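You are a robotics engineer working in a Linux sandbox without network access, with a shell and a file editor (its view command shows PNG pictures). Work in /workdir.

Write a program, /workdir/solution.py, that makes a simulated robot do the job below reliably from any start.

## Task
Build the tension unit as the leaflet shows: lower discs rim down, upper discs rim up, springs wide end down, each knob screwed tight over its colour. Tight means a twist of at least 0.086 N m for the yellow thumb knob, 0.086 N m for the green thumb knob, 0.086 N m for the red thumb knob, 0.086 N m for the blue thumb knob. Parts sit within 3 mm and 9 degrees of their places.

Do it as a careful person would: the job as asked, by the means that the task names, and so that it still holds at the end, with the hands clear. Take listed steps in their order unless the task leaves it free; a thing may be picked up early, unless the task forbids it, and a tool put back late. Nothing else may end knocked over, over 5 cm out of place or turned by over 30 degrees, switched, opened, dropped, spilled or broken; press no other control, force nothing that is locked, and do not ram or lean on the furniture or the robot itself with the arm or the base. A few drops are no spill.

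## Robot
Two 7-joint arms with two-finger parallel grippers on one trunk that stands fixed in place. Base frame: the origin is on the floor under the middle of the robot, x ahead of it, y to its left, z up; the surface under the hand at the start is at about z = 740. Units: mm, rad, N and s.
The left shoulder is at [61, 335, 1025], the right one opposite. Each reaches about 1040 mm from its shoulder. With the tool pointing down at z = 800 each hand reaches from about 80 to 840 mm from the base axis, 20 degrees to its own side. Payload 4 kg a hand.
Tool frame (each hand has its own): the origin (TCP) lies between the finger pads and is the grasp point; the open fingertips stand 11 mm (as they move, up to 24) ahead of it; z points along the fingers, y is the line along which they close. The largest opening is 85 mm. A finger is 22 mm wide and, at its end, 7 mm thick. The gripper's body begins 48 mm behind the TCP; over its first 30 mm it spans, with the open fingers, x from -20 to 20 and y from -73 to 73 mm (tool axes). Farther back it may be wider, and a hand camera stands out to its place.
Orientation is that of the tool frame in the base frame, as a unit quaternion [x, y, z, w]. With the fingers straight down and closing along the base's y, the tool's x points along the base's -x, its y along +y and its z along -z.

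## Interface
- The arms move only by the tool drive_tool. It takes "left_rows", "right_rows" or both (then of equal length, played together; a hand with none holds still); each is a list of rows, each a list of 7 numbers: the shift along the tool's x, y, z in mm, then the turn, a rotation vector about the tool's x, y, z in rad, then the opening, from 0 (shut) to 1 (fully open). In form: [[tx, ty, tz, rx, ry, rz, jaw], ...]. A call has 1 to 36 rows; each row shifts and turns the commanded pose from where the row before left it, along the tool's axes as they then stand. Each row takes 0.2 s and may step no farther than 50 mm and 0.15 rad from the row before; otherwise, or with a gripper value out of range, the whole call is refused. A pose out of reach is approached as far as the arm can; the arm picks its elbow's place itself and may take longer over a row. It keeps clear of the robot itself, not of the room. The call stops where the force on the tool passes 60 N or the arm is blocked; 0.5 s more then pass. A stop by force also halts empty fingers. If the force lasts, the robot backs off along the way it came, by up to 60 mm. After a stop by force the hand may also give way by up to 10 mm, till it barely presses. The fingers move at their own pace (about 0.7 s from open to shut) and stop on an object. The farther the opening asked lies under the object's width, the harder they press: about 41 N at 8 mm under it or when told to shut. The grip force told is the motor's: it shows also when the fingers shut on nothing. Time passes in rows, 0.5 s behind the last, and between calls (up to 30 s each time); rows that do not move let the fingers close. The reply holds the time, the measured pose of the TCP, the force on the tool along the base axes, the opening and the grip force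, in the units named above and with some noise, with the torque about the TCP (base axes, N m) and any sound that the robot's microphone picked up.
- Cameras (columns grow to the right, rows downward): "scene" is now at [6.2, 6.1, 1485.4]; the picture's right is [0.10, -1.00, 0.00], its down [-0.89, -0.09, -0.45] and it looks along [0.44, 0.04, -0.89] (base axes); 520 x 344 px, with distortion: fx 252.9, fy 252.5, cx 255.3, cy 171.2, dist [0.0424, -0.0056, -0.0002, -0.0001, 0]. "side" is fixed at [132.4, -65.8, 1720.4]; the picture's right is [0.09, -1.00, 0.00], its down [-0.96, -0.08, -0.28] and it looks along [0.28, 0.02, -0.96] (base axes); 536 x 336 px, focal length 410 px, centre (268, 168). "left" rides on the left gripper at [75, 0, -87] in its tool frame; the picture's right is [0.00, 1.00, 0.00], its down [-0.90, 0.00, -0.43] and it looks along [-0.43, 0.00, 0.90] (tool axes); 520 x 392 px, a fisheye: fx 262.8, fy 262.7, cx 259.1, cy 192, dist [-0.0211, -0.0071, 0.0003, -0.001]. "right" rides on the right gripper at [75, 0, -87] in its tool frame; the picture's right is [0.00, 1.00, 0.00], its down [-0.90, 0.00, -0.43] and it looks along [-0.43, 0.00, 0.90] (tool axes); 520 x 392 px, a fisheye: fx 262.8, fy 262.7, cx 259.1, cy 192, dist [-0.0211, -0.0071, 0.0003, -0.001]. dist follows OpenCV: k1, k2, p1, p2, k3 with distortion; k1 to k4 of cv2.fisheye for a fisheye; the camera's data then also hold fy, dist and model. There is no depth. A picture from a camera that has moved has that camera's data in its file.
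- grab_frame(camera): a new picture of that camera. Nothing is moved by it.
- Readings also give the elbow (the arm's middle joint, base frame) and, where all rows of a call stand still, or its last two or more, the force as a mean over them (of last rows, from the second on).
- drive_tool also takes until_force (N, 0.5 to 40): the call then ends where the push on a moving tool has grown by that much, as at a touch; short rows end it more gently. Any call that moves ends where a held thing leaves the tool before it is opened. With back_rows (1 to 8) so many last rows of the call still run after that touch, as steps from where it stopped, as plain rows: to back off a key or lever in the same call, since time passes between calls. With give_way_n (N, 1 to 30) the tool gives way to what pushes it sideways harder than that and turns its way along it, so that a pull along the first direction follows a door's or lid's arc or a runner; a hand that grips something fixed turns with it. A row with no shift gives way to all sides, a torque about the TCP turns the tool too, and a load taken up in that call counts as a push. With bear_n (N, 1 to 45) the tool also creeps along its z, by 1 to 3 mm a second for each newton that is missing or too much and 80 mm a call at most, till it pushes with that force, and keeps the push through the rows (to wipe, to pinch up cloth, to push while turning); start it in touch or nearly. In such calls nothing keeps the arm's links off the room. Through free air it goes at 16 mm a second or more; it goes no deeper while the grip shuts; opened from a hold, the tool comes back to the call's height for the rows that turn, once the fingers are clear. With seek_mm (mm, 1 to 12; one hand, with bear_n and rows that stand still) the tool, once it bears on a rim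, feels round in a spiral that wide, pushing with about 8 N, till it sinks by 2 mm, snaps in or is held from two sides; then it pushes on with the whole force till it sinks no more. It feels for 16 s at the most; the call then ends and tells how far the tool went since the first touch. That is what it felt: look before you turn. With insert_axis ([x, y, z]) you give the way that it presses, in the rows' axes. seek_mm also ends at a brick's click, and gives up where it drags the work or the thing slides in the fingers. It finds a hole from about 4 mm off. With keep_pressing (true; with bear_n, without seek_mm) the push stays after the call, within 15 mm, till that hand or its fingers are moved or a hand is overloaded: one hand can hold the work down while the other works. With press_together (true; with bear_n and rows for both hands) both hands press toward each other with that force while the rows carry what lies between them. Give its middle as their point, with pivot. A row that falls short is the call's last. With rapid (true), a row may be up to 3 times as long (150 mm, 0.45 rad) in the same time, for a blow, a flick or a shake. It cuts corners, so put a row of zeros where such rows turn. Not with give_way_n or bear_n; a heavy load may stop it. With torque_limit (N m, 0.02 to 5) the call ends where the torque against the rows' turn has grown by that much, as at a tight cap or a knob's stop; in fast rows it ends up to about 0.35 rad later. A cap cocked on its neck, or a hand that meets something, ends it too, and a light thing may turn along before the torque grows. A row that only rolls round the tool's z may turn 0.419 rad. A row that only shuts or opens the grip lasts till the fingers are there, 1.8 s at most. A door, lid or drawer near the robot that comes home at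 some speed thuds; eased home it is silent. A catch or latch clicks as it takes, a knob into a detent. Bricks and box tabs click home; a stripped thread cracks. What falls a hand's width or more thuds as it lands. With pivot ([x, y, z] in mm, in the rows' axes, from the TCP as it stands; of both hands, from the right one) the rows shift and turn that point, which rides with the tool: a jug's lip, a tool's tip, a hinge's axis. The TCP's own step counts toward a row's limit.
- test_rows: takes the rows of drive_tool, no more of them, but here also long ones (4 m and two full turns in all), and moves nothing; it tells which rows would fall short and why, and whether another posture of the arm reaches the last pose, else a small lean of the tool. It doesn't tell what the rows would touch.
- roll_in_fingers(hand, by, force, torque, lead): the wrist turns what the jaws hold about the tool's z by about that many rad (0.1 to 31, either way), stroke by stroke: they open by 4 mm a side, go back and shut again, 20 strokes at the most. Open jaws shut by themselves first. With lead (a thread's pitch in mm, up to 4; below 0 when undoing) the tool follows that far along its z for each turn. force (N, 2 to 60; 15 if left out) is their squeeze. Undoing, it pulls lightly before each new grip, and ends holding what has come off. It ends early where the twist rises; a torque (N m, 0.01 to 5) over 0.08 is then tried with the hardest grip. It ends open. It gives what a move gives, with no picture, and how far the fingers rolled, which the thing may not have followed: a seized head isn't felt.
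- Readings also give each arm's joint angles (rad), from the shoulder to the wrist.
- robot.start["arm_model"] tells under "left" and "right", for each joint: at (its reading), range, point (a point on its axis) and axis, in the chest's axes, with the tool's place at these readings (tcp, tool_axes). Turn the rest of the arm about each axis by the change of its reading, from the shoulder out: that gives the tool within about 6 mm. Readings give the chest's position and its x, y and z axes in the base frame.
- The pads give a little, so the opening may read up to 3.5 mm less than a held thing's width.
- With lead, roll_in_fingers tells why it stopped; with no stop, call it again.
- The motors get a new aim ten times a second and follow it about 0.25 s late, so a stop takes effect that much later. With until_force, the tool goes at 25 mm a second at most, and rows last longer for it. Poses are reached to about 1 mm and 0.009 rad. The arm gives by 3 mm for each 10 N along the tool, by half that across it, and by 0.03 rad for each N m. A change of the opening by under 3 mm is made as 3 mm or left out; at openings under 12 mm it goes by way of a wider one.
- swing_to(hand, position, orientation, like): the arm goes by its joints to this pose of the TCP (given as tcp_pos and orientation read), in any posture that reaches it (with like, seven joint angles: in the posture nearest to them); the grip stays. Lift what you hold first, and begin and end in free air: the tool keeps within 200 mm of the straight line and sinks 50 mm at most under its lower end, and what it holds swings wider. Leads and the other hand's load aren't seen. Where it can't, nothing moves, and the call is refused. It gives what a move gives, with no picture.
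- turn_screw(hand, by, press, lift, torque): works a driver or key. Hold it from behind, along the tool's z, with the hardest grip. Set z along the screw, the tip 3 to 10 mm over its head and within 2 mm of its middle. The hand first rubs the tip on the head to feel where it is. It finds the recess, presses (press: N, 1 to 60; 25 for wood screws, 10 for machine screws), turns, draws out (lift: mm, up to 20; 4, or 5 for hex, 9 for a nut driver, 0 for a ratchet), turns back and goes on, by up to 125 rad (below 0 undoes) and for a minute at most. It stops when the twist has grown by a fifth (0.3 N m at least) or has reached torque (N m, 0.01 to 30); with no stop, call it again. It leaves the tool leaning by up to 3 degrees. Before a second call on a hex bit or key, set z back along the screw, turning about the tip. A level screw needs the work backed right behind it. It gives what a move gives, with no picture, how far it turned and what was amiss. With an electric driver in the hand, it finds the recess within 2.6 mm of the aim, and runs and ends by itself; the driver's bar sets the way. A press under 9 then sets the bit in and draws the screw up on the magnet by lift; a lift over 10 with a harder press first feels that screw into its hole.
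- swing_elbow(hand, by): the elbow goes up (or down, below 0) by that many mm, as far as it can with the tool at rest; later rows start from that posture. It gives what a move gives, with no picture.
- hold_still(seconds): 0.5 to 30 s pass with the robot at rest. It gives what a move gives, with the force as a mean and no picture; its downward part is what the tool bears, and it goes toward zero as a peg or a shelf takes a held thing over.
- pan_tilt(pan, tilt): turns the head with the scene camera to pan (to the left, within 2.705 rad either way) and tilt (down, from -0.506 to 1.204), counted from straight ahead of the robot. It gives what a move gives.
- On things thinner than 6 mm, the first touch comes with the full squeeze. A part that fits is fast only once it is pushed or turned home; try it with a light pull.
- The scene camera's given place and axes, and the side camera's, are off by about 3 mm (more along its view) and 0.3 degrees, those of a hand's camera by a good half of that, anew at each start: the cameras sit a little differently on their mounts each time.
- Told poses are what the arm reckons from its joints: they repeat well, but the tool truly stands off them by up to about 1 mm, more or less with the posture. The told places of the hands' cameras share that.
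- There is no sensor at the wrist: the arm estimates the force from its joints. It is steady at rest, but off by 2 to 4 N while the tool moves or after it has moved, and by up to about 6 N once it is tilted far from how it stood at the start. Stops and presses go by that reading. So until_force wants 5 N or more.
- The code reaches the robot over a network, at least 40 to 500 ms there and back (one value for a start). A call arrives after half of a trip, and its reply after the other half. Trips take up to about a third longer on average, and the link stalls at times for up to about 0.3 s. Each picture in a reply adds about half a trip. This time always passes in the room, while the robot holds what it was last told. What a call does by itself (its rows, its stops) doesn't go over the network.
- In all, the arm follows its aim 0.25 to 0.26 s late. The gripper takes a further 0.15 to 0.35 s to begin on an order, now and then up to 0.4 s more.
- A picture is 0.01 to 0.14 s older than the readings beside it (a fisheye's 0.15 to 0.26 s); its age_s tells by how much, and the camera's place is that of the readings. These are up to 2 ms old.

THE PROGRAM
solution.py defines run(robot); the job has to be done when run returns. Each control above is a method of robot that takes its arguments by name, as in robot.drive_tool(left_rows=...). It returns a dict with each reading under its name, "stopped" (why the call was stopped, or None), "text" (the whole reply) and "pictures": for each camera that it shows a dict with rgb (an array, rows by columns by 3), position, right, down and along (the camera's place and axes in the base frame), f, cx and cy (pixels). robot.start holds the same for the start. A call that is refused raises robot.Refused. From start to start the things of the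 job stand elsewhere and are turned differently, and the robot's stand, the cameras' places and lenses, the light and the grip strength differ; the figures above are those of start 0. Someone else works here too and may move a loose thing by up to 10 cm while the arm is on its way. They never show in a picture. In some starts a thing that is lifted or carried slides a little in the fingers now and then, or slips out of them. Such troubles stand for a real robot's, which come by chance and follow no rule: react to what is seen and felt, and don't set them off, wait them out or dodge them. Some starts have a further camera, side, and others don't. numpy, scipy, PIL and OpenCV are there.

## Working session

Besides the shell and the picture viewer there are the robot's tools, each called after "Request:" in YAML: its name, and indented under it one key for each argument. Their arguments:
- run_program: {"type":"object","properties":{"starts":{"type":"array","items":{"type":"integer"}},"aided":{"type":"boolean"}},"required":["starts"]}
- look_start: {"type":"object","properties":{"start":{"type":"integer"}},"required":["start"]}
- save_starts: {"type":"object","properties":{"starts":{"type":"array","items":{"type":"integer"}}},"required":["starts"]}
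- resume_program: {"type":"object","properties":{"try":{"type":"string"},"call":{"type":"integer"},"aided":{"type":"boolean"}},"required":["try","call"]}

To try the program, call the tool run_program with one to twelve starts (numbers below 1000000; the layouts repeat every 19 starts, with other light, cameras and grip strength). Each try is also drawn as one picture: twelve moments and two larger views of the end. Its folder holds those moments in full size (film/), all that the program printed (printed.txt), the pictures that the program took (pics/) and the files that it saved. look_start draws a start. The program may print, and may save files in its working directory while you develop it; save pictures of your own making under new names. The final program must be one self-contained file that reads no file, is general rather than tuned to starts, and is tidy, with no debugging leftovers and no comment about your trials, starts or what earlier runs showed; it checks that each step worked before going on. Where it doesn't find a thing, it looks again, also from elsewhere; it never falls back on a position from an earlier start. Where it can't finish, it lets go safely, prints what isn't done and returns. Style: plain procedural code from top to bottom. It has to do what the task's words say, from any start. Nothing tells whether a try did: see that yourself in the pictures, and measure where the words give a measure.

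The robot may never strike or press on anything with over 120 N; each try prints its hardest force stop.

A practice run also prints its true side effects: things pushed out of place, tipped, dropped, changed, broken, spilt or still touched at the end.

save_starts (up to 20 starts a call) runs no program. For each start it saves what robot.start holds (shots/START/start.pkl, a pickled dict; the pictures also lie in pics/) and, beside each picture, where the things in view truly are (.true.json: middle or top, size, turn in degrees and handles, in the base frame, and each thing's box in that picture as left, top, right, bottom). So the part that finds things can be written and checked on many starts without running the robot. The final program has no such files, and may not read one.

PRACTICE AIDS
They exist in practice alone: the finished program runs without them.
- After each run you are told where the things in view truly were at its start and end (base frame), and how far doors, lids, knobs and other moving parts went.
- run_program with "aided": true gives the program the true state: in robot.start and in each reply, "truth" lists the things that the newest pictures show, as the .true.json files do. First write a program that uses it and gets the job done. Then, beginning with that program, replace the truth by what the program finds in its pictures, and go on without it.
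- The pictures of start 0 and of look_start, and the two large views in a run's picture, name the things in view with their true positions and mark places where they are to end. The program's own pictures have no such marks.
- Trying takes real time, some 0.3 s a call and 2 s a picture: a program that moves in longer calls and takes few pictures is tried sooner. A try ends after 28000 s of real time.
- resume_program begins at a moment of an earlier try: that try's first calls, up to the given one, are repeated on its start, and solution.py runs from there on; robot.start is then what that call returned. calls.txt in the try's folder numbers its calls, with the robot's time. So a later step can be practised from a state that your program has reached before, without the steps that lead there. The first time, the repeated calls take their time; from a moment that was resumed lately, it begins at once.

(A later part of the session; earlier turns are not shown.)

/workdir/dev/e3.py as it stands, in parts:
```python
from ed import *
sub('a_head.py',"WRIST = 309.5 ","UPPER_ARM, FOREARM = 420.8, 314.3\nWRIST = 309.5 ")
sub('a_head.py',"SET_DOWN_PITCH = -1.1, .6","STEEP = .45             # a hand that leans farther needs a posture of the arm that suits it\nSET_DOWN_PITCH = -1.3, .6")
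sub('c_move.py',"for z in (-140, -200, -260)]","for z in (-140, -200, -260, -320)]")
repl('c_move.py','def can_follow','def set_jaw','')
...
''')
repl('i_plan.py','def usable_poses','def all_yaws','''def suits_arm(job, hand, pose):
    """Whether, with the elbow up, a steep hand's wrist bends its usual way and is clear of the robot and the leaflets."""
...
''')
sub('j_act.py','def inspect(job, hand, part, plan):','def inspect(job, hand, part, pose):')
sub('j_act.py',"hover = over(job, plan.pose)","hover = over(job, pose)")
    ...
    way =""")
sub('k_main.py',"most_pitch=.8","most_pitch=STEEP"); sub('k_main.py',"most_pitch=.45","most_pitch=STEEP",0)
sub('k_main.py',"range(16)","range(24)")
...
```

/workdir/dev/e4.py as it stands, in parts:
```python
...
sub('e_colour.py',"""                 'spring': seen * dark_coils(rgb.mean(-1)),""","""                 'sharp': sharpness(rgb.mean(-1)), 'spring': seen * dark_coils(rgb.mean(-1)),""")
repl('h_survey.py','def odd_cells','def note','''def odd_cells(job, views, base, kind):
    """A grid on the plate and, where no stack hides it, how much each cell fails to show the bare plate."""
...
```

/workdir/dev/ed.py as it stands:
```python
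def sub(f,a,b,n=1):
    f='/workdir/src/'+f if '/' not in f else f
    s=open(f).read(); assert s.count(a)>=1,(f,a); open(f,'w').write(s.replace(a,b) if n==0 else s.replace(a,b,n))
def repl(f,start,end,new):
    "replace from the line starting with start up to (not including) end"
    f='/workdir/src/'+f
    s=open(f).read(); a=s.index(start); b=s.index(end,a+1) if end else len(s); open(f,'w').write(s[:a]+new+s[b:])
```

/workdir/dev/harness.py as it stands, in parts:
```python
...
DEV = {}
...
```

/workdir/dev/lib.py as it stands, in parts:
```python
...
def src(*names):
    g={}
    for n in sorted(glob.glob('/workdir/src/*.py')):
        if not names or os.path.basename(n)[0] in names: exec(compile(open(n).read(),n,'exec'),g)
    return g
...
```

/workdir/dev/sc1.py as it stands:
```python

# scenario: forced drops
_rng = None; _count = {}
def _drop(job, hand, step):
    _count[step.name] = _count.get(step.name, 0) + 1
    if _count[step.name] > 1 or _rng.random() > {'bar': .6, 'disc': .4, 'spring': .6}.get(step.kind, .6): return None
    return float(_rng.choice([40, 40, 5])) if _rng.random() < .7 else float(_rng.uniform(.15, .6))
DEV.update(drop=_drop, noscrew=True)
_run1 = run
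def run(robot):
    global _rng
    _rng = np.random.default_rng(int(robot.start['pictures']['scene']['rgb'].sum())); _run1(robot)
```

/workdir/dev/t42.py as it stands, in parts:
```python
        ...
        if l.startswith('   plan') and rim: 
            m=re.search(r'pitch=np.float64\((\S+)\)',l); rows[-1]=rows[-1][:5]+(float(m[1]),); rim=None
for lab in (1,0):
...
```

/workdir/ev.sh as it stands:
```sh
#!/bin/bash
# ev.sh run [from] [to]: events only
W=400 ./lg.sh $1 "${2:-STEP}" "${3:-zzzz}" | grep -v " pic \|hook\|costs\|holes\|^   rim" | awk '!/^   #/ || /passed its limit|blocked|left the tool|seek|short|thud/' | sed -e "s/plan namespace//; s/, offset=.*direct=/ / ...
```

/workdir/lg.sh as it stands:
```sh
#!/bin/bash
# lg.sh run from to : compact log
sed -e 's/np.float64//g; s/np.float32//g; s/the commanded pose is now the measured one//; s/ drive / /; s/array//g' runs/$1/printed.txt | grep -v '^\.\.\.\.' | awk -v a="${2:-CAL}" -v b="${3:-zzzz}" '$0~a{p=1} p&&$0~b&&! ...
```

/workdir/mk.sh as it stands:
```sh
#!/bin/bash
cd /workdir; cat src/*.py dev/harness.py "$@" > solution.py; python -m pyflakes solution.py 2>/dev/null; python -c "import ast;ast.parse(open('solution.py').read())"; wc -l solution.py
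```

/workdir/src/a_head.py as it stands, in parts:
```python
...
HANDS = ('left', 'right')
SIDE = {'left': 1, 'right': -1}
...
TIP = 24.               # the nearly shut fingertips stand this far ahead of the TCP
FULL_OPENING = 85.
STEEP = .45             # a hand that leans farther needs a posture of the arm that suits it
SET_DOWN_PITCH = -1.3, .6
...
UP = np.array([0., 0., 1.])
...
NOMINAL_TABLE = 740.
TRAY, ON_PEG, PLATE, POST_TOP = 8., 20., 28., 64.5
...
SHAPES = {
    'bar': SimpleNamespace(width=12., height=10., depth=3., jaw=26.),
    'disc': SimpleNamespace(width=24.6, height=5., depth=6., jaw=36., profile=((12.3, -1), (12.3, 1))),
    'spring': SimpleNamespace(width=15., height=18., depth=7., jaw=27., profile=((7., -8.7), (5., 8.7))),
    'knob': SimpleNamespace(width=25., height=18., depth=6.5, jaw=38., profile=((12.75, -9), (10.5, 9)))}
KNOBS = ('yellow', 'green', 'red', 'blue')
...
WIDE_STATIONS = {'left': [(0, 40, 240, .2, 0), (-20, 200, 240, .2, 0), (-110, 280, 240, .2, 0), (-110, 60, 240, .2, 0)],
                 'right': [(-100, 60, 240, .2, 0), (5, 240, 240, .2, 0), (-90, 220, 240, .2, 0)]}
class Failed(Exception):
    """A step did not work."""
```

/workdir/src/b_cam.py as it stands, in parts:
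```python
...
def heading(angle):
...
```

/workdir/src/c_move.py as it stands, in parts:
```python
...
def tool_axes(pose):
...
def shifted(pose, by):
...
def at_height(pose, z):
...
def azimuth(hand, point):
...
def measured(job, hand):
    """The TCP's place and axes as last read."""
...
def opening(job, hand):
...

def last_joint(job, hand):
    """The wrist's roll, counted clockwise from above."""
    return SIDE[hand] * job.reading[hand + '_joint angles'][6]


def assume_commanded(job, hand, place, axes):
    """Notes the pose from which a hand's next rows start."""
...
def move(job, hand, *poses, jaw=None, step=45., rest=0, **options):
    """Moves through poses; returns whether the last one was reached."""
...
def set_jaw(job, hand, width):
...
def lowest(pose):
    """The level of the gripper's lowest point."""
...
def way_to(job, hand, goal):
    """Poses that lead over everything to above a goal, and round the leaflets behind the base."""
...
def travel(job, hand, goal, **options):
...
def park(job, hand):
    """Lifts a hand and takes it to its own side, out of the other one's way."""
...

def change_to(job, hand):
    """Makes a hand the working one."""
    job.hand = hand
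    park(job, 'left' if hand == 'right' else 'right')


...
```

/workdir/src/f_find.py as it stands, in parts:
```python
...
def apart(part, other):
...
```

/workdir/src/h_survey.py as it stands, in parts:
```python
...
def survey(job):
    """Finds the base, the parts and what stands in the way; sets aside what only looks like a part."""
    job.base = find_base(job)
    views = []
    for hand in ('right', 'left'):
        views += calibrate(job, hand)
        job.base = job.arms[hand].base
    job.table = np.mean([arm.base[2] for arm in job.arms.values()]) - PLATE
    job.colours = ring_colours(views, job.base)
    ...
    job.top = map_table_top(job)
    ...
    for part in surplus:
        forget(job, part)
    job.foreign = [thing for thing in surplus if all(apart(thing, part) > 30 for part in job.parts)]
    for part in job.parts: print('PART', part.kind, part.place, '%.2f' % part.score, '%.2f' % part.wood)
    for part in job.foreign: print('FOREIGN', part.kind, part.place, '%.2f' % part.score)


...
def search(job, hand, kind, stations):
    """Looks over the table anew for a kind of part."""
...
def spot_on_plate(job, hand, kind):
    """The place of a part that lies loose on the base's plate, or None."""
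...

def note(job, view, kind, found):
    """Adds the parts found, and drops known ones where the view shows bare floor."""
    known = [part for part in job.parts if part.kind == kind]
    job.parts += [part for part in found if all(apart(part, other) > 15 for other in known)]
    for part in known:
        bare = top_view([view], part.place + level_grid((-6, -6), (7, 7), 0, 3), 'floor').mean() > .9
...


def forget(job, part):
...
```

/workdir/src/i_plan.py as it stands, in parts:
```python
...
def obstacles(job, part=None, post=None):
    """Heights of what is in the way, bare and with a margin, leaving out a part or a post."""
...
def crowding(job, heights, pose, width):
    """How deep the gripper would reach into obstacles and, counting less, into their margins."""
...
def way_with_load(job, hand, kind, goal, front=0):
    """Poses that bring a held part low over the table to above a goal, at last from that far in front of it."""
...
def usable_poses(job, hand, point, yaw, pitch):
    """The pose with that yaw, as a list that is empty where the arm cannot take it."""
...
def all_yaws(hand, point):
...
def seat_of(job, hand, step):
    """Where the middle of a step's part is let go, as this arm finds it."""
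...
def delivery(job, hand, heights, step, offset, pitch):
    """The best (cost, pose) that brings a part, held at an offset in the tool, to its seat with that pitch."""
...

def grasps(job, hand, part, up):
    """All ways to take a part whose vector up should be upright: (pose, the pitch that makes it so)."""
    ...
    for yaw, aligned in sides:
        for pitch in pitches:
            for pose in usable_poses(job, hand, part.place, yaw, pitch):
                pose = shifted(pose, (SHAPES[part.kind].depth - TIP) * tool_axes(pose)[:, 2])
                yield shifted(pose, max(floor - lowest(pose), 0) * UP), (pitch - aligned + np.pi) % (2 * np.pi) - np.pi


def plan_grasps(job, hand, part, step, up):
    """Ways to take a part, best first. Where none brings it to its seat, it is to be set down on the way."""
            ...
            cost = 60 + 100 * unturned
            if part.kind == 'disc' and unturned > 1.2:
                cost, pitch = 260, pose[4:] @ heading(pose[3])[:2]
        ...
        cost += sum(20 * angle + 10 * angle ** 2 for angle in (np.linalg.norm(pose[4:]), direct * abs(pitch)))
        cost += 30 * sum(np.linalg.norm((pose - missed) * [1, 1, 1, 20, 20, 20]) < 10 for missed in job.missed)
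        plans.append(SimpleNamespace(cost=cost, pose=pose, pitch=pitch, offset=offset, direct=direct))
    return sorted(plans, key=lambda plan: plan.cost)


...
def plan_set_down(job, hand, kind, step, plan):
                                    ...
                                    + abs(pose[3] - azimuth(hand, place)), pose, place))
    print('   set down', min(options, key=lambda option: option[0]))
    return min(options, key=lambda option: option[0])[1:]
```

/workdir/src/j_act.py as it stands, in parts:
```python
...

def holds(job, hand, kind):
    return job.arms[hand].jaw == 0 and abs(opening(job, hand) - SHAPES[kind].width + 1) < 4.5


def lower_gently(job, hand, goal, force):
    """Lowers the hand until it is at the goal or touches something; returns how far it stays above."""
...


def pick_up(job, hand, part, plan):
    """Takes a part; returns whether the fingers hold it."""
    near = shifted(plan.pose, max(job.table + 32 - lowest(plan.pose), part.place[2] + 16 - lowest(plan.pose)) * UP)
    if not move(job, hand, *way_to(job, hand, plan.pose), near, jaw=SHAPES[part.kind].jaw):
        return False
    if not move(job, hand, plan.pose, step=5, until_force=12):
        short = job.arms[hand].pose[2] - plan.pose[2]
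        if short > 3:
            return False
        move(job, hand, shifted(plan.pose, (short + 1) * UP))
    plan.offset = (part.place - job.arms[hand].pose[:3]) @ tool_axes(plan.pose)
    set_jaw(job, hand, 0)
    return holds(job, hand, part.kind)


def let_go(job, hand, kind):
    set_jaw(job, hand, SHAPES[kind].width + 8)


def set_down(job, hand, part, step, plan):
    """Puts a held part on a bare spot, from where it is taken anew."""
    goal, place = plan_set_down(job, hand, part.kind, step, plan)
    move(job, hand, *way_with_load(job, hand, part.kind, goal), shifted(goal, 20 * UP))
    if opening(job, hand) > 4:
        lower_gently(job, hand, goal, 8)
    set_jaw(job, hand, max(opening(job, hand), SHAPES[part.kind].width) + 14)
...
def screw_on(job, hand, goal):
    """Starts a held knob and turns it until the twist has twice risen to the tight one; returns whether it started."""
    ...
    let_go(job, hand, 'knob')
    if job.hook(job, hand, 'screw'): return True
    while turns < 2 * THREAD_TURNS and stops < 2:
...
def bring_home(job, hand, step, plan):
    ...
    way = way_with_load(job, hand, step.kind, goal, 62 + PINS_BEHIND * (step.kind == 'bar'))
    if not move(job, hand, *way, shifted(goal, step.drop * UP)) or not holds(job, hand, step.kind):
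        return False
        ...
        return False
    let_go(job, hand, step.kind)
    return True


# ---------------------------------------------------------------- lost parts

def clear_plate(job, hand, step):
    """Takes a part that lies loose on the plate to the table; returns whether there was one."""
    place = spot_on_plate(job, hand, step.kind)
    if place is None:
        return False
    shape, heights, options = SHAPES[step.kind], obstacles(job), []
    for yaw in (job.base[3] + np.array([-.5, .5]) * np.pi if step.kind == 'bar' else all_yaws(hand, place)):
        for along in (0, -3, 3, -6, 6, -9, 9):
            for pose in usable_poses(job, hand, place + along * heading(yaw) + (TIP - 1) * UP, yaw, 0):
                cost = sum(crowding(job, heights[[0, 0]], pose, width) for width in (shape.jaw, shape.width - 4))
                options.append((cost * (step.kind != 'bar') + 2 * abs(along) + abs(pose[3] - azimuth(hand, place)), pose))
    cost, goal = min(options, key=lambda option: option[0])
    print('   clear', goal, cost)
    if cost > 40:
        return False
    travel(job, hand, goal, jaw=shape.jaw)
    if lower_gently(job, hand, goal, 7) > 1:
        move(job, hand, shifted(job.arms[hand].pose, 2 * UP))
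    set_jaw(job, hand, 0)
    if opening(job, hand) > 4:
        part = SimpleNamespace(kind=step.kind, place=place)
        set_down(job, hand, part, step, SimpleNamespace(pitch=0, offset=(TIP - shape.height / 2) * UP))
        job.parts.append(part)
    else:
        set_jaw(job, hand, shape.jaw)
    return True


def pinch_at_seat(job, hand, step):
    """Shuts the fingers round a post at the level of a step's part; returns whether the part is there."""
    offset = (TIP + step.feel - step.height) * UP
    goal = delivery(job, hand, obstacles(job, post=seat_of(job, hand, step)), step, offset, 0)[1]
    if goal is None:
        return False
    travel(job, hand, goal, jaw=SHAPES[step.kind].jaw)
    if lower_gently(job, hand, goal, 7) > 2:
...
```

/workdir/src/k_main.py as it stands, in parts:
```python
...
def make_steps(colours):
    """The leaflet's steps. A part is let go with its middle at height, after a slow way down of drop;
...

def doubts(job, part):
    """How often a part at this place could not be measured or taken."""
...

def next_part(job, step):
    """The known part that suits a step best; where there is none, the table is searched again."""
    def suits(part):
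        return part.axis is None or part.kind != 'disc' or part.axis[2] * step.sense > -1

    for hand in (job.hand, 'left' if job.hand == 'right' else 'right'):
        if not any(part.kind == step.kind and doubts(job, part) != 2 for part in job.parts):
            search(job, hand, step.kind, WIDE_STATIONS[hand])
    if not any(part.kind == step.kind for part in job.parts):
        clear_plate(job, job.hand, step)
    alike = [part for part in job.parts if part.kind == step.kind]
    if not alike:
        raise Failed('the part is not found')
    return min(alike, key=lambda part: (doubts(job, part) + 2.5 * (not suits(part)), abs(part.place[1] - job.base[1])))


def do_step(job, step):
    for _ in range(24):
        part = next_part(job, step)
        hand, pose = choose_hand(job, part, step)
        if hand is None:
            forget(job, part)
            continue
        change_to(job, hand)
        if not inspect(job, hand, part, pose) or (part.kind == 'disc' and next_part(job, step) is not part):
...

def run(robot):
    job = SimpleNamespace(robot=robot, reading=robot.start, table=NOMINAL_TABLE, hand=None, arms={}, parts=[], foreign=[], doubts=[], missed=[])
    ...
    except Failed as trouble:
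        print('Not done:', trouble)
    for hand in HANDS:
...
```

```bash
cd /workdir; for r in runs/023_*; do n=$(grep -c "near" $r/printed.txt); echo $r $n $(grep -c "^   plan" $r/printed.txt) $(grep "t=" $r/printed.txt | tail -1 | cut -c1-20) $(grep cpu $r/printed.txt); done; W=170 ./ev.sh 023_start23 "STEP spring" "STEP knob" | head -60
```

```text
runs/023_start19 34 17 #278 t=1223.0 dri cpu 37.8
runs/023_start20 46 21 #335 t=1379.3 dri cpu 47.8
runs/023_start21 37 18 #293 t=1242.9 dri cpu 40.1
runs/023_start22 40 17 #288 t=1233.2 dri cpu 40.9
runs/023_start23 46 20 #333 t=1311.3 dri cpu 47.8
runs/023_start24 44 17 #319 t=1229.7 dri cpu 43.3
runs/023_start25 44 19 #320 t=1290.1 dri cpu 45.7
runs/023_start26 37 17 #297 t=1233.9 dri cpu 40.7
runs/023_start27 45 21 #340 t=1354.8 dri cpu 40.7
runs/023_start28 34 17 #275 t=1251.7 dri cpu 36.9
runs/023_start29 46 19 #338 t=1390.6 dri cpu 48.0
runs/023_start30 40 18 #317 t=1291.9 dri cpu 43.0
STEP spring at yellow
 hands [(25.1, 'left'), (32.5, 'right')]
 near (([-4., -2., 0.]), 0.93)
 near (([-4., 0., 0.]), 0.92)
 fit spring [347.4 -93.19 746.71] [-0.96 -0.07 -0.28] misfit 0.06
 (cost=(85.07), pose=([340.02, -93.72, 766.91, 0.07, 0.45, 0.03]), pitch=(-1.40) False)
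 set down ((-66.59), ([385.45, 49.09, 758.04, 1.18, -0.5 , -1.2 ]), ([377.28, 29.53, 740.02]))
 hands [(38.4, 'left'), (47.9, 'right')]
 near (([16., 12., 4.]), 0.95)
 hands [(20.2, 'left'), (27.7, 'right')]
 near (([-2., 0., 0.]), 0.94)
 near (([-2., 0., 0.]), 0.95)
 fit spring [393.5 42.95 745.18] [ 0.06 0.99 -0.11] misfit 0.02
 (cost=(77.64), pose=([393.89, 49.55, 766.91, 4.65, -0.02, -0.4 ]), pitch=(-1.28) False)
 set down ((-103.71), ([385.83, 122.17, 758.32, 1.18, -0.49, -1.19]), ([377.28, 101.53, 740.02]))
 hands [(37.3, 'left'), (48.4, 'right')]
 near (([ 8., 18., 4.]), 0.95)
 hands [(19.7, 'left'), (32.7, 'right')]
 near (([0., 2., 0.]), 0.94)
 near (([-2., -2., 0.]), 0.94)
 fit spring [386.17 120.36 745.04] [ 0.58 0.81 -0.11] misfit 0.06
 (cost=(76.57), pose=([390.02, 125.74, 766.91, 4.09, -0.23, -0.33]), pitch=(-1.28) False)
 set down ((-103.37), ([385.08, 74.61, 758.34, 1.22, -0.45, -1.21]), ([377.28, 53.53, 740.02]))
 hands [(38.6, 'left'), (47.5, 'right')]
 near (([ 0., -2., 4.]), 0.94)
 near (([-2., -2., 4.]), 0.94)
 fit spring [377.62 50.85 748.38] [0. 0. 1.] misfit 0.03
 (cost=(0.55), pose=([377.62, 50.85, 765.38, -0.61, 0. , 0. ]), pitch=(0.0) True)
STEP spring at green
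 hands [(13.8, 'left'), (21.3, 'right')]
 near (([52., -4., 0.]), 0.95)
 hands [(13.8, 'left'), (19.7, 'right')]
 near (([-52., 4., 0.]), 0.95)
 hands [(13.8, 'left'), (21.3, 'right')]
 near (([ 0., -2., 0.]), 0.7)
 near (([0., 2., 0.]), 0.95)
 fit spring [ 430.08 -103.19 757.68] [0. 0. 1.] misfit 0.01
 (cost=(3.95), pose=([ 430.08, -103.19, 774.68, 1.46, 0. , 0. ]), pitch=(0.0) True)
STEP spring at red
 hands [(28.2, 'left'), (34.5, 'right')]
 near (([2., 0., 0.]), 0.95)
 near (([ 2., -2., 0.]), 0.95)
 fit spring [ 536.07 -110.96 755.6 ] [0. 0. 1.] misfit 0.05
 (cost=(1.41), pose=([ 536.07, -110.96, 772.6 , -0.11, 0. , 0. ]), pitch=(0.0) True)
STEP spring at blue
 hands [(16.7, 'left'), (20.2, 'right')]
 near None
 hands [(16.8, 'left'), (20.8, 'right')]
 near (([48., 98., 0.]), 0.94)
 hands [(12.6, 'left'), (19.6, 'right')]
 near (([-2., -2., 0.]), 0.83)
 near (([-2., -4., 0.]), 0.95)
 fit spring [ 482.79 -107.18 756.35] [0. 0. 1.] misfit 0.09
 (cost=(0.63), pose=([ 482.79, -107.18, 773.35, -0.69, 0. , 0. ]), pitch=(0.0) True)
```

```bash
cd /workdir; grep -h "^PART" runs/023_*/printed.txt | awk '{print $2, $(NF-1)}' | sort | uniq -c | awk '{printf "%s:%s(%s) ", $2,$3,$1}'; echo; grep -h "^FOREIGN" runs/023_start19/printed.txt; python - <<'E'
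import json,glob
for f in glob.glob('/workdir/shots/0/*.true.json')+glob.glob('/workdir/shots/0/pics/*.true.json'):
    d=json.load(open(f)); 
    d=d if isinstance(d,list) else d.get('things',d)
    print(f,[ (t['name'],[round(v) for v in t.get('centre',t.get('top',[]))]) for t in d])
E
```

```text
bar:0.84(1) bar:0.90(2) bar:0.91(2) bar:0.92(3) bar:0.93(2) bar:0.94(2) blue:0.78(1) blue:0.81(3) blue:0.82(6) blue:0.83(1) blue:0.84(1) disc:0.70(1) disc:0.71(1) disc:0.72(2) disc:0.73(1) disc:0.74(3) disc:0.76(3) disc:0.77(3) disc:0.78(2) disc:0.79(7) disc:0.80(4) disc:0.81(4) disc:0.82(4) disc:0.83(10) disc:0.84(10) disc:0.85(21) disc:0.86(7) disc:0.87(9) disc:0.88(3) disc:0.90(1) green:0.73(1) green:0.78(1) green:0.80(1) green:0.82(2) green:0.83(1) green:0.87(1) green:0.88(1) green:0.89(1) green:0.90(2) green:0.92(1) red:0.54(1) red:0.65(1) red:0.67(1) red:0.69(1) red:0.71(1) red:0.73(1) red:0.74(1) red:0.76(2) red:0.80(1) red:0.81(1) spring:0.86(3) spring:0.87(12) spring:0.88(16) spring:0.89(13) spring:0.90(3) spring:0.91(1) yellow:0.80(1) yellow:0.83(1) yellow:0.84(3) yellow:0.85(2) yellow:0.86(1) yellow:0.87(1) yellow:0.89(2) yellow:0.93(1) 
FOREIGN disc [475.27 342.36 759.04] 0.91
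FOREIGN disc [475.27 400.36 759.04] 0.90
FOREIGN spring [ 765.27 -305.64  752.04] 0.85
FOREIGN spring [553.27 338.36 752.04] 0.91
FOREIGN spring [555.27 394.36 752.04] 0.94
FOREIGN spring [569.27 416.36 752.04] 0.85
FOREIGN spring [525.27 460.36 752.04] 0.92
FOREIGN spring [549.27 466.36 752.04] 0.93
FOREIGN spring [489.27 466.36 752.04] 0.93
FOREIGN blue [ 333.27 -341.64  752.04] 0.51
/workdir/shots/0/pics/000_side.true.json [('eyelet bar', [335, 173, 750]), ('tension disc', [406, 208, 758]), ('tension disc', [416, 257, 761]), ('tension spring', [392, -196, 757]), ('tension disc', [457, 198, 758]), ('tension disc', [467, 246, 761]), ('tension spring', [444, -194, 757]), ('tension disc', [508, 187, 758]), ('tension disc', [518, 236, 761]), ('tension spring', [496, -191, 757]), ('tension disc', [559, 177, 758]), ('tension disc', [569, 226, 761]), ('tension spring', [548, -189, 757]), ('yellow thumb knob', [498, -241, 757]), ('green thumb knob', [440, -83, 749]), ('red thumb knob', [595, -21, 749])]
/workdir/shots/0/pics/000_scene.true.json [('eyelet bar', [335, 173, 750]), ('tension disc', [406, 208, 758]), ('tension disc', [416, 257, 761]), ('tension spring', [392, -196, 757]), ('tension disc', [457, 198, 758]), ('tension disc', [467, 246, 761]), ('tension spring', [444, -194, 757]), ('tension disc', [508, 187, 758]), ('tension disc', [518, 236, 761]), ('tension spring', [496, -191, 757]), ('tension disc', [559, 177, 758]), ('tension disc', [569, 226, 761]), ('tension spring', [548, -189, 757]), ('yellow thumb knob', [498, -241, 757]), ('green thumb knob', [440, -83, 749]), ('red thumb knob', [595, -21, 749])]
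/workdir/shots/0/pics/000_right.true.json [('eyelet bar', [335, 173, 750]), ('tension disc', [406, 208, 758]), ('tension disc', [416, 257, 761]), ('tension spring', [392, -196, 757]), ('tension disc', [457, 198, 758]), ('tension disc', [467, 246, 761]), ('tension spring', [444, -194, 757]), ('tension disc', [508, 187, 758]), ('tension disc', [518, 236, 761]), ('tension spring', [496, -191, 757]), ('tension disc', [559, 177, 758]), ('tension disc', [569, 226, 761]), ('tension spring', [548, -189, 757]), ('yellow thumb knob', [498, -241, 757]), ('green thumb knob', [440, -83, 749]), ('red thumb knob', [595, -21, 749])]
/workdir/shots/0/pics/000_left.true.json [('eyelet bar', [335, 173, 750]), ('tension disc', [406, 208, 758]), ('tension disc', [416, 257, 761]), ('tension spring', [392, -196, 757]), ('tension disc', [457, 198, 758]), ('tension disc', [467, 246, 761]), ('tension spring', [444, -194, 757]), ('tension disc', [508, 187, 758]), ('tension disc', [518, 236, 761]), ('tension spring', [496, -191, 757]), ('tension disc', [559, 177, 758]), ('tension disc', [569, 226, 761]), ('tension spring', [548, -189, 757]), ('yellow thumb knob', [498, -241, 757]), ('green thumb knob', [440, -83, 749]), ('red thumb knob', [595, -21, 749])]
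```

```bash
cd /workdir; cp -r src dev/src_023; cd dev; python - <<'E'
from ed import *
import re,glob
# mark dev lines
for f in glob.glob('/workdir/src/*.py'):
    L=open(f).read().split('\n')
    L=[l+'  #dev' if ('print(' in l or 'job.hook' in l) and 'Not done' not in l and '#dev' not in l else l for l in L]
    open(f,'w').write('\n'.join(L))

sub('c_move.py','''def last_joint(job, hand):''','''def grip_force(job, hand):
    return job.reading[hand + '_grip_force']


def last_joint(job, hand):''')

# planning
sub('i_plan.py','''def grasps(job, hand, part, up):''','''def on_rim(job, part):
    """Whether a part is a disc that lies rim down on something flat, where only the very fingertips can take it."""
    return part.kind == 'disc' and part.axis is not None and part.axis[2] == 1 and part.place[2] < job.table + ON_PEG - 6


def grasps(job, hand, part, up):''')
sub('i_plan.py','''        for pitch in pitches:
            for pose in usable_poses(job, hand, part.place, yaw, pitch):
                pose = shifted(pose, (SHAPES[part.kind].depth - TIP) * tool_axes(pose)[:, 2])
''','''        for pitch in pitches[pitches < .31] if on_rim(job, part) else pitches:
            offset = [np.clip(100 * pitch, -10, 10), 0, TIP - 3] if on_rim(job, part) else (TIP - SHAPES[part.kind].depth) * UP
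            for pose in usable_poses(job, hand, part.place, yaw, pitch):
                pose = shifted(pose, -tool_axes(pose) @ offset)
''')
sub('i_plan.py',"unturned > 1.2:","unturned > (1.62 if on_rim(job, part) else 1.2):")

# acting
sub('j_act.py','''            forget(job, part)
            note(job, views[-1], part.kind, found)
''','''            forget(job, part)
            job.vacant.append(part.place)
            note(job, views[-1], part.kind, found)
''')
sub('j_act.py',"    return job.arms[hand].jaw == 0 and abs(","    return grip_force(job, hand) > 1 and abs(")
sub('j_act.py','''def pick_up(job, hand, part, plan):''','''def pinch_lightly(job, hand, pose):
    """Feels for the opening that just holds a flat-lying disc, which a full squeeze would shoot out of the fingertips."""
    lower_gently(job, hand, shifted(pose, -6 * UP), 6)
    touch, width = at_height(pose, job.arms[hand].pose[2]), SHAPES['disc'].width
    if touch[2] > pose[2] + 2.5:
        return
    jaw = width - .8
    for _ in range(6):
        move(job, hand, shifted(touch, -2.5 * UP))
        move(job, hand, shifted(touch, -2.5 * UP), jaw=jaw, rest=4)
        if grip_force(job, hand) > 14:
            jaw += .3
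        else:
            move(job, hand, shifted(touch, 2 * UP), step=2, rest=2)
            if grip_force(job, hand) > 2:
                return
            jaw -= .4
        move(job, hand, touch, jaw=width + 5.5, rest=3)
        if jaw < width - 1.9:
            return


def pick_up(job, hand, part, plan):''')
repl('j_act.py','''    if not move(job, hand, *way_to(job, hand, plan.pose), near''','def let_go','''    if not move(job, hand, *way_to(job, hand, plan.pose), near, jaw=SHAPES[part.kind].jaw):
        return False
    if on_rim(job, part):
        pinch_lightly(job, hand, plan.pose)
        plan.offset = (part.place - plan.pose[:3]) @ tool_axes(plan.pose)
        return holds(job, hand, part.kind)
    if not move(job, hand, plan.pose, step=5, until_force=12):
        short = job.arms[hand].pose[2] - plan.pose[2]
        if short > 3:
            return False
        move(job, hand, shifted(plan.pose, (short + 1) * UP))
    plan.offset = (part.place - job.arms[hand].pose[:3]) @ tool_axes(plan.pose)
    set_jaw(job, hand, 0)
    return holds(job, hand, part.kind)


def carry(job, hand, *poses):
    """Moves a held part through poses, slowly if the grip is a light one."""
    return move(job, hand, *poses, step=15. if job.arms[hand].jaw else 45.)


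''')
sub('j_act.py','''    move(job, hand, *way_with_load(job, hand, part.kind, goal), shifted(goal, 20 * UP))
    if opening(job, hand) > 4:
''','''    if carry(job, hand, *way_with_load(job, hand, part.kind, goal), shifted(goal, 20 * UP)):
''')
sub('j_act.py',"    if not move(job, hand, *way, shifted(goal, step.drop * UP))","    if not carry(job, hand, *way, shifted(goal, step.drop * UP))")
sub('j_act.py','''    let_go(job, hand, step.kind)
    return True


# ---------------------------------------------------------------- lost parts
''','''    firm = job.arms[hand].jaw == 0
    let_go(job, hand, step.kind)
    return firm or fit_in_place(job, hand, step)


# ---------------------------------------------------------------- lost parts
''')
repl('j_act.py','''    travel(job, hand, goal, jaw=shape.jaw)
    if lower_gently(job, hand, goal, 7) > 1''','def pinch_at_seat','''    travel(job, hand, goal, jaw=shape.jaw)
    if step.kind == 'disc':
        pinch_lightly(job, hand, goal)
    if not holds(job, hand, step.kind):
        if lower_gently(job, hand, goal, 7) > 1:
            move(job, hand, shifted(job.arms[hand].pose, 2 * UP))
        set_jaw(job, hand, 0)
    if grip_force(job, hand) > 1 and opening(job, hand) > 4:
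        part = SimpleNamespace(kind=step.kind, place=place, score=1)
        set_down(job, hand, part, step, SimpleNamespace(pitch=0, offset=(TIP - shape.height / 2) * UP))
        job.parts.append(part)
    else:
        set_jaw(job, hand, shape.jaw)
    return True


''')
repl('j_act.py','def pinch_at_seat',None,'''def fit_in_place(job, hand, step):
    """Feels whether a step's part is on its post, and screws it down if it is a knob; returns whether it is fitted."""
    shape, offset = SHAPES[step.kind], (TIP + step.feel - step.height) * UP
    goal = delivery(job, hand, obstacles(job, post=seat_of(job, hand, step)), step, offset, 0)[1]
    if goal is None:
        return False
    travel(job, hand, goal, jaw=shape.jaw)
    if lower_gently(job, hand, goal, 7) > 2:
        return False
    set_jaw(job, hand, 0)
    fitted = (holds(job, hand, step.kind) and opening(job, hand) > shape.width - 5
              and (step.kind not in KNOBS or screw_on(job, hand, job.arms[hand].pose)))
    let_go(job, hand, step.kind)
    return fitted


def recover(job, hand, step):
    """Looks for a part that has left the fingers; returns whether it had fallen onto its post and is now fitted."""
    lost_at = job.arms[hand].pose[:3]
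    ahead, toward = min(lost_at[0] - job.base[0], -40), SIDE[hand] * (lost_at[1] - job.base[1])
    search(job, hand, step.kind, [(ahead, toward + by, 200, .3, 0) for by in (40, -40)])
    if step.kind != 'bar' and np.linalg.norm((lost_at - seat_of(job, hand, step))[:2]) < 30 and fit_in_place(job, hand, step):
        return True
    for _ in range(3):
        if ahead < -130 or abs(toward) > 220 or not clear_plate(job, hand, step):
            break
    return False


''')
sub('h_survey.py','''    job.parts += [part for part in found if all(apart(part, other) > 15 for other in known)]
''','''    job.parts += [part for part in found if all(apart(part, other) > 15 for other in known) and count_near(job.vacant, part) < 3]
''')
sub('h_survey.py','''def note(job, view, kind, found):
    """Adds the parts found, and drops known ones where the view shows bare floor."""''','''def count_near(places, part):
    return sum(np.linalg.norm(place[:2] - part.place[:2]) < 12 for place in places)


def note(job, view, kind, found):
    """Adds the parts found, unless close looks keep finding nothing there; drops known ones that are seen to be gone."""''')
repl('k_main.py','def doubts','def do_step','''def next_part(job, step):
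    """The known part that suits a step best; where none does and one is missing, it is searched for."""
    def handicap(part):
        upside_down = part.kind == 'disc' and part.axis is not None and part.axis[2] * step.sense == -1
        return upside_down * (2.5 + .75 * (part.place[2] < job.table + ON_PEG - 6))

    def lacking():
        trusted = [part for part in job.parts if part.kind == step.kind and count_near(job.doubts, part) != 2]
        return all(map(handicap, trusted)) and len(trusted) < sum(later.kind == step.kind for later in job.steps)

    for hand in (job.hand, other_hand(job.hand)):
        if lacking():
            search(job, hand, step.kind, WIDE_STATIONS[hand])
    if lacking():
        clear_plate(job, job.hand, step)
    alike = [part for part in job.parts if part.kind == step.kind]
    if not alike:
        raise Failed('the part is not found')
    return min(alike, key=lambda part: (
        count_near(job.doubts, part) + handicap(part) + .5 * (part.kind == 'spring' and part.score < .8),
        abs(part.place[1] - job.base[1])))


''')
sub('c_move.py','''def change_to(job, hand):''','''def other_hand(hand):
    return HANDS[1 - HANDS.index(hand)]


def change_to(job, hand):''')
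sub('c_move.py',"park(job, 'left' if hand == 'right' else 'right')","park(job, other_hand(hand))")
repl('k_main.py','def run(robot)',None,'''def withdraw(job, hand):
    """Lowers what a hand may still hold onto whatever is under it, lets go and takes the hand clear."""
    if grip_force(job, hand) > 1 and opening(job, hand) > 4:
        lower_gently(job, hand, at_height(job.arms[hand].pose, job.table + TIP), 8)
        set_jaw(job, hand, min(opening(job, hand) + 10, FULL_OPENING))
    park(job, hand)


def run(robot):
    job = SimpleNamespace(robot=robot, reading=robot.start, table=NOMINAL_TABLE, hand=None, arms={}, steps=None,
                          parts=[], foreign=[], doubts=[], vacant=[], missed=[])
    job.hook = getattr(robot, 'hook')  #dev
    for hand in HANDS:
        job.arms[hand] = SimpleNamespace(jaw=FULL_OPENING)
        assume_commanded(job, hand, *measured(job, hand))
    try:
        survey(job)
        job.steps = make_steps(job.colours)
        while job.steps:
            print('STEP', job.steps[0].name)  #dev
            do_step(job, job.steps[0])
            job.steps.pop(0)
        print('ALL DONE')  #dev
    except (Failed, robot.Refused) as trouble:
        left = ', '.join(step.name for step in job.steps) if job.steps else 'the whole job'
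        print(f'Not done: {left} ({trouble})')
    if job.hand:
        for hand in (job.hand, other_hand(job.hand)):
            withdraw(job, hand)


''')
E
cd ..; ./mk.sh dev/sc1.py
```

```text
1414 solution.py
```

```bash
cd /workdir; grep -h "^RES" runs/029_*/printed.txt | sed 's/np.float64//g' | cut -c1-200; cd dev; python - <<'E'
from ed import *
repl('j_act.py','def holds','def lower_gently','''def laden(job, hand):
    return grip_force(job, hand) > 1 and opening(job, hand) > 4


def holds(job, hand, kind):
    return laden(job, hand) and abs(opening(job, hand) - SHAPES[kind].width + 1) < 4.5


''')
repl('j_act.py','def pinch_lightly','def carry','''def pinch_lightly(job, hand, pose):
    """Feels for the opening that just holds a disc on a flat top, where a full squeeze could shoot it away."""
    if lower_gently(job, hand, shifted(pose, -6 * UP), 6) > 8:
        return False
    touch, width = at_height(pose, job.arms[hand].pose[2]), SHAPES['disc'].width
    jaw = width - .8
    for _ in range(6):
        move(job, hand, touch, jaw=CAGE, rest=3)
        move(job, hand, shifted(touch, -2.5 * UP))
        move(job, hand, shifted(touch, -2.5 * UP), jaw=jaw, rest=4)
        if grip_force(job, hand) > 14:
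            jaw += .3
        else:
            move(job, hand, shifted(touch, 2 * UP), step=2, rest=2)
            if grip_force(job, hand) > 2:
                return True
            jaw -= .4
        if jaw < width - 1.9:
            break
    return False


def pick_up(job, hand, part, plan):
    """Takes a part; returns whether the fingers hold it."""
    near = shifted(plan.pose, max(job.table + 32 - lowest(plan.pose), part.place[2] + 16 - lowest(plan.pose)) * UP)
    if not move(job, hand, *way_to(job, hand, plan.pose), near, jaw=CAGE if on_rim(job, part) else SHAPES[part.kind].jaw):
        return False
    if on_rim(job, part):
        return pinch_lightly(job, hand, plan.pose)
    if not move(job, hand, plan.pose, step=5, until_force=12):
        short = job.arms[hand].pose[2] - plan.pose[2]
        if short > 3:
            return False
        move(job, hand, shifted(plan.pose, (short + 1) * UP))
    plan.offset = (part.place - job.arms[hand].pose[:3]) @ tool_axes(plan.pose)
    set_jaw(job, hand, 0)
    return holds(job, hand, part.kind)


''')
sub('a_head.py',"STEEP = .45 ","CAGE = 30.              # an opening that just goes round a disc\nSTEEP = .45 ")
sub('j_act.py','''    if carry(job, hand, *way_with_load(job, hand, part.kind, goal), shifted(goal, 20 * UP)):
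''','''    carry(job, hand, *way_with_load(job, hand, part.kind, goal), shifted(goal, 20 * UP))
    if laden(job, hand):
''')
repl('j_act.py','def clear_plate','def fit_in_place','''def clear_plate(job, hand, step):
    """Takes a part that lies loose on the plate to the table; returns whether there was one."""
    place = spot_on_plate(job, hand, step.kind)
    if place is None:
        return False
    shape, heights, options = SHAPES[step.kind], obstacles(job), [(np.inf, None)]
    for yaw in (job.base[3] + np.array([-.5, .5]) * np.pi if step.kind == 'bar' else all_yaws(hand, place)):
        for along in (0, -3, 3, -6, 6, -9, 9):
            for pose in usable_poses(job, hand, place + along * heading(yaw) + (TIP - 1) * UP, yaw, 0):
                cost = sum(crowding(job, heights[[0, 0]], pose, width) for width in (shape.jaw, shape.width - 4))
                cost = cost * (step.kind != 'bar') + 2 * abs(along) + abs(pose[3] - azimuth(hand, place))
                options.append((cost + 10 * misses(job, pose), pose))
    cost, goal = min(options, key=lambda option: option[0])
    print('   clear', goal, cost)  #dev
    if cost > 50:
        return False
    travel(job, hand, goal, jaw=shape.jaw)
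    if step.kind == 'disc':
        taken = pinch_lightly(job, hand, goal)
    else:
        if lower_gently(job, hand, goal, 7) > 1:
            move(job, hand, shifted(job.arms[hand].pose, 2 * UP))
        set_jaw(job, hand, 0)
        taken = laden(job, hand)
    if taken:
        part = SimpleNamespace(kind=step.kind, place=place, score=1)
        set_down(job, hand, part, step, SimpleNamespace(pitch=0, offset=(TIP - shape.height / 2) * UP))
        job.parts.append(part)
    else:
        job.missed.append(goal)
        set_jaw(job, hand, shape.jaw)
    return True


''')
sub('i_plan.py',"        cost += 30 * sum(np.linalg.norm((pose - missed) * [1, 1, 1, 20, 20, 20]) < 10 for missed in job.missed)\n","        cost += 30 * misses(job, pose)\n")
sub('i_plan.py','def plan_grasps','''def misses(job, pose):
    """How often a grasp like this one has failed."""
    return sum(np.linalg.norm((pose - missed) * [1, 1, 1, 20, 20, 20]) < 10 for missed in job.missed)


def plan_grasps''')
sub('k_main.py',"    if grip_force(job, hand) > 1 and opening(job, hand) > 4:\n","    if laden(job, hand):\n")
sub('i_plan.py','''    print('   set down',''','''    if not options:
        raise Failed('there is no room to set the part down')
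    print('   set down',''')
E
cd ..; cat > dev/sc1.py <<'E'

# scenario: forced drops
_rng = None; _count = {}
def _drop(job, hand, step):
    _count[step.name] = _count.get(step.name, 0) + 1
    if _count[step.name] > 1 or _rng.random() > {'bar': .5, 'disc': .45, 'spring': .4}.get(step.kind, .4): return None
    return float(_rng.choice([40, 40, 5])) if _rng.random() < .4 else float(_rng.uniform(.1, .7))
DEV.update(drop=_drop, noscrew=True)
_run1 = run
def run(robot):
    global _rng
    _rng = np.random.default_rng(int(robot.start['pictures']['scene']['rgb'].sum())); _run1(robot)
E
./mk.sh dev/sc1.py
```

```text
RES 0.2 0.6 [(23.8, 24.1, 0.1), 0.0, (23.4, 23.7, 16.5), (23.7, 23.7, 0.9), 1.0, (23.3, 24.1, 0.3), 0.4, (22.9, 23.7, 1.1), 2.1] [2.0, 1.9, 2.2] 23.7
RES 0.35 0.9 [(23.8, 24.1, 0.7), 0.0, (23.4, 24.1, 4.2), 4.1] [3.9, 4.1, 4.1] 24.1
RES 0 0.4 [(23.8, 24.8, 5.3), 4.6] [4.5, 4.4, 4.6] 24.8
RES 0.5 0.8 [(23.8, 24.1, 3.0), 2.5] [2.3, 2.4, 2.2] 24.1
RES 0.2 0.8 [(23.8, 24.8, 1.5), 0.3, (23.4, 24.4, 1.5), 0.4, (23.0, 24.4, 5.6), 0.9, (22.6, 25.2, 5.3), 0.1, (22.2, 22.6, 5.9), 0.1, (21.8, 22.9, 6.2), 1.3] [0.0] 20.4
RES 0.35 0.7 [(23.8, 23.7, 0.5), 0.1, (23.4, 23.3, 0.0), 0.0, (23.0, 21.8, 0.1), 0.1, (22.6, 21.1, 1.8), 0.0, (22.2, 21.5, 2.4), 0.6, (21.8, 21.1, 2.9), 0.0] [0.1] 20.0
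RES 0 0.5 [(23.8, 24.4, 1.9), 2.4] [2.5, 2.8, 2.3] 24.4
RES 0.5 0.8 [(23.8, 24.4, 3.1), 0.1, (23.4, 22.6, 1.6), 1.2, (23.0, 22.9, 3.1), 0.1, (22.6, 21.8, 4.6), 0.0, (22.2, 20.7, 9.2), 0.0, (21.8, 21.5, 2.6), 0.1] [0.1] 20.4
RES 0.2 0.4 [(23.8, 24.8, 2.7), 0.1, (23.4, 24.1, 11.1), 0.0, (23.0, 24.1, 4.5), 4.3] [4.5, 4.5, 4.0] 24.1
RES 0.35 0.9 [(23.8, 24.1, 2.3), 1.5, (23.4, 24.1, 4.5), 1.5, (23.0, 24.1, 3.5), 3.6] [3.9, 4.0, 3.9] 24.1
RES 0 0.4 [(23.8, 24.8, 3.6), 3.7] [4.4, 3.6, 3.0] 24.8
RES 0.5 0.9 [(23.8, 24.4, 0.6), 0.9, (23.4, 24.1, 4.7), 4.0] [3.9, 3.4, 3.9] 24.1
RES 0.2 0.7 [(23.8, 24.4, 1.2), 0.0, (23.4, 24.1, 0.1), 0.1, (23.0, 24.1, 3.1), 2.5] [2.5, 2.9, 2.6] 24.1
RES 0.35 0.6 [(23.8, 24.4, 2.7), 0.1, (23.4, 23.3, 11.7), 0.0, (23.0, 23.3, 3.1), 0.3, (22.6, 22.9, 0.6), 0.0, (22.2, 21.8, 2.9), 0.4, (21.8, 21.5, 0.4), 0.1] [0.0] 21.5
RES 0 0.6 [(23.8, 24.8, 2.6), 3.1] [2.7, 3.1, 2.8] 24.8
RES 0.5 0.9 [(23.8, 24.1, 0.4), 0.0, (23.4, 24.1, 1.5), 0.9, (23.0, 24.1, 1.9), 2.5] [2.4, 2.4, 2.6] 24.1
1428 solution.py
```

```bash
cd /workdir; grep -h " op 8[45]\.. g \| op 3[0-9]\.. g " runs/023_*/printed.txt | sed 's/.* g \([-0-9.]*\) F.*/\1/' | sort -n | uniq -c | tr '\n' ' '
```

```text
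    764 0.0     710 0.1     100 0.2       7 0.3       1 0.4 
```

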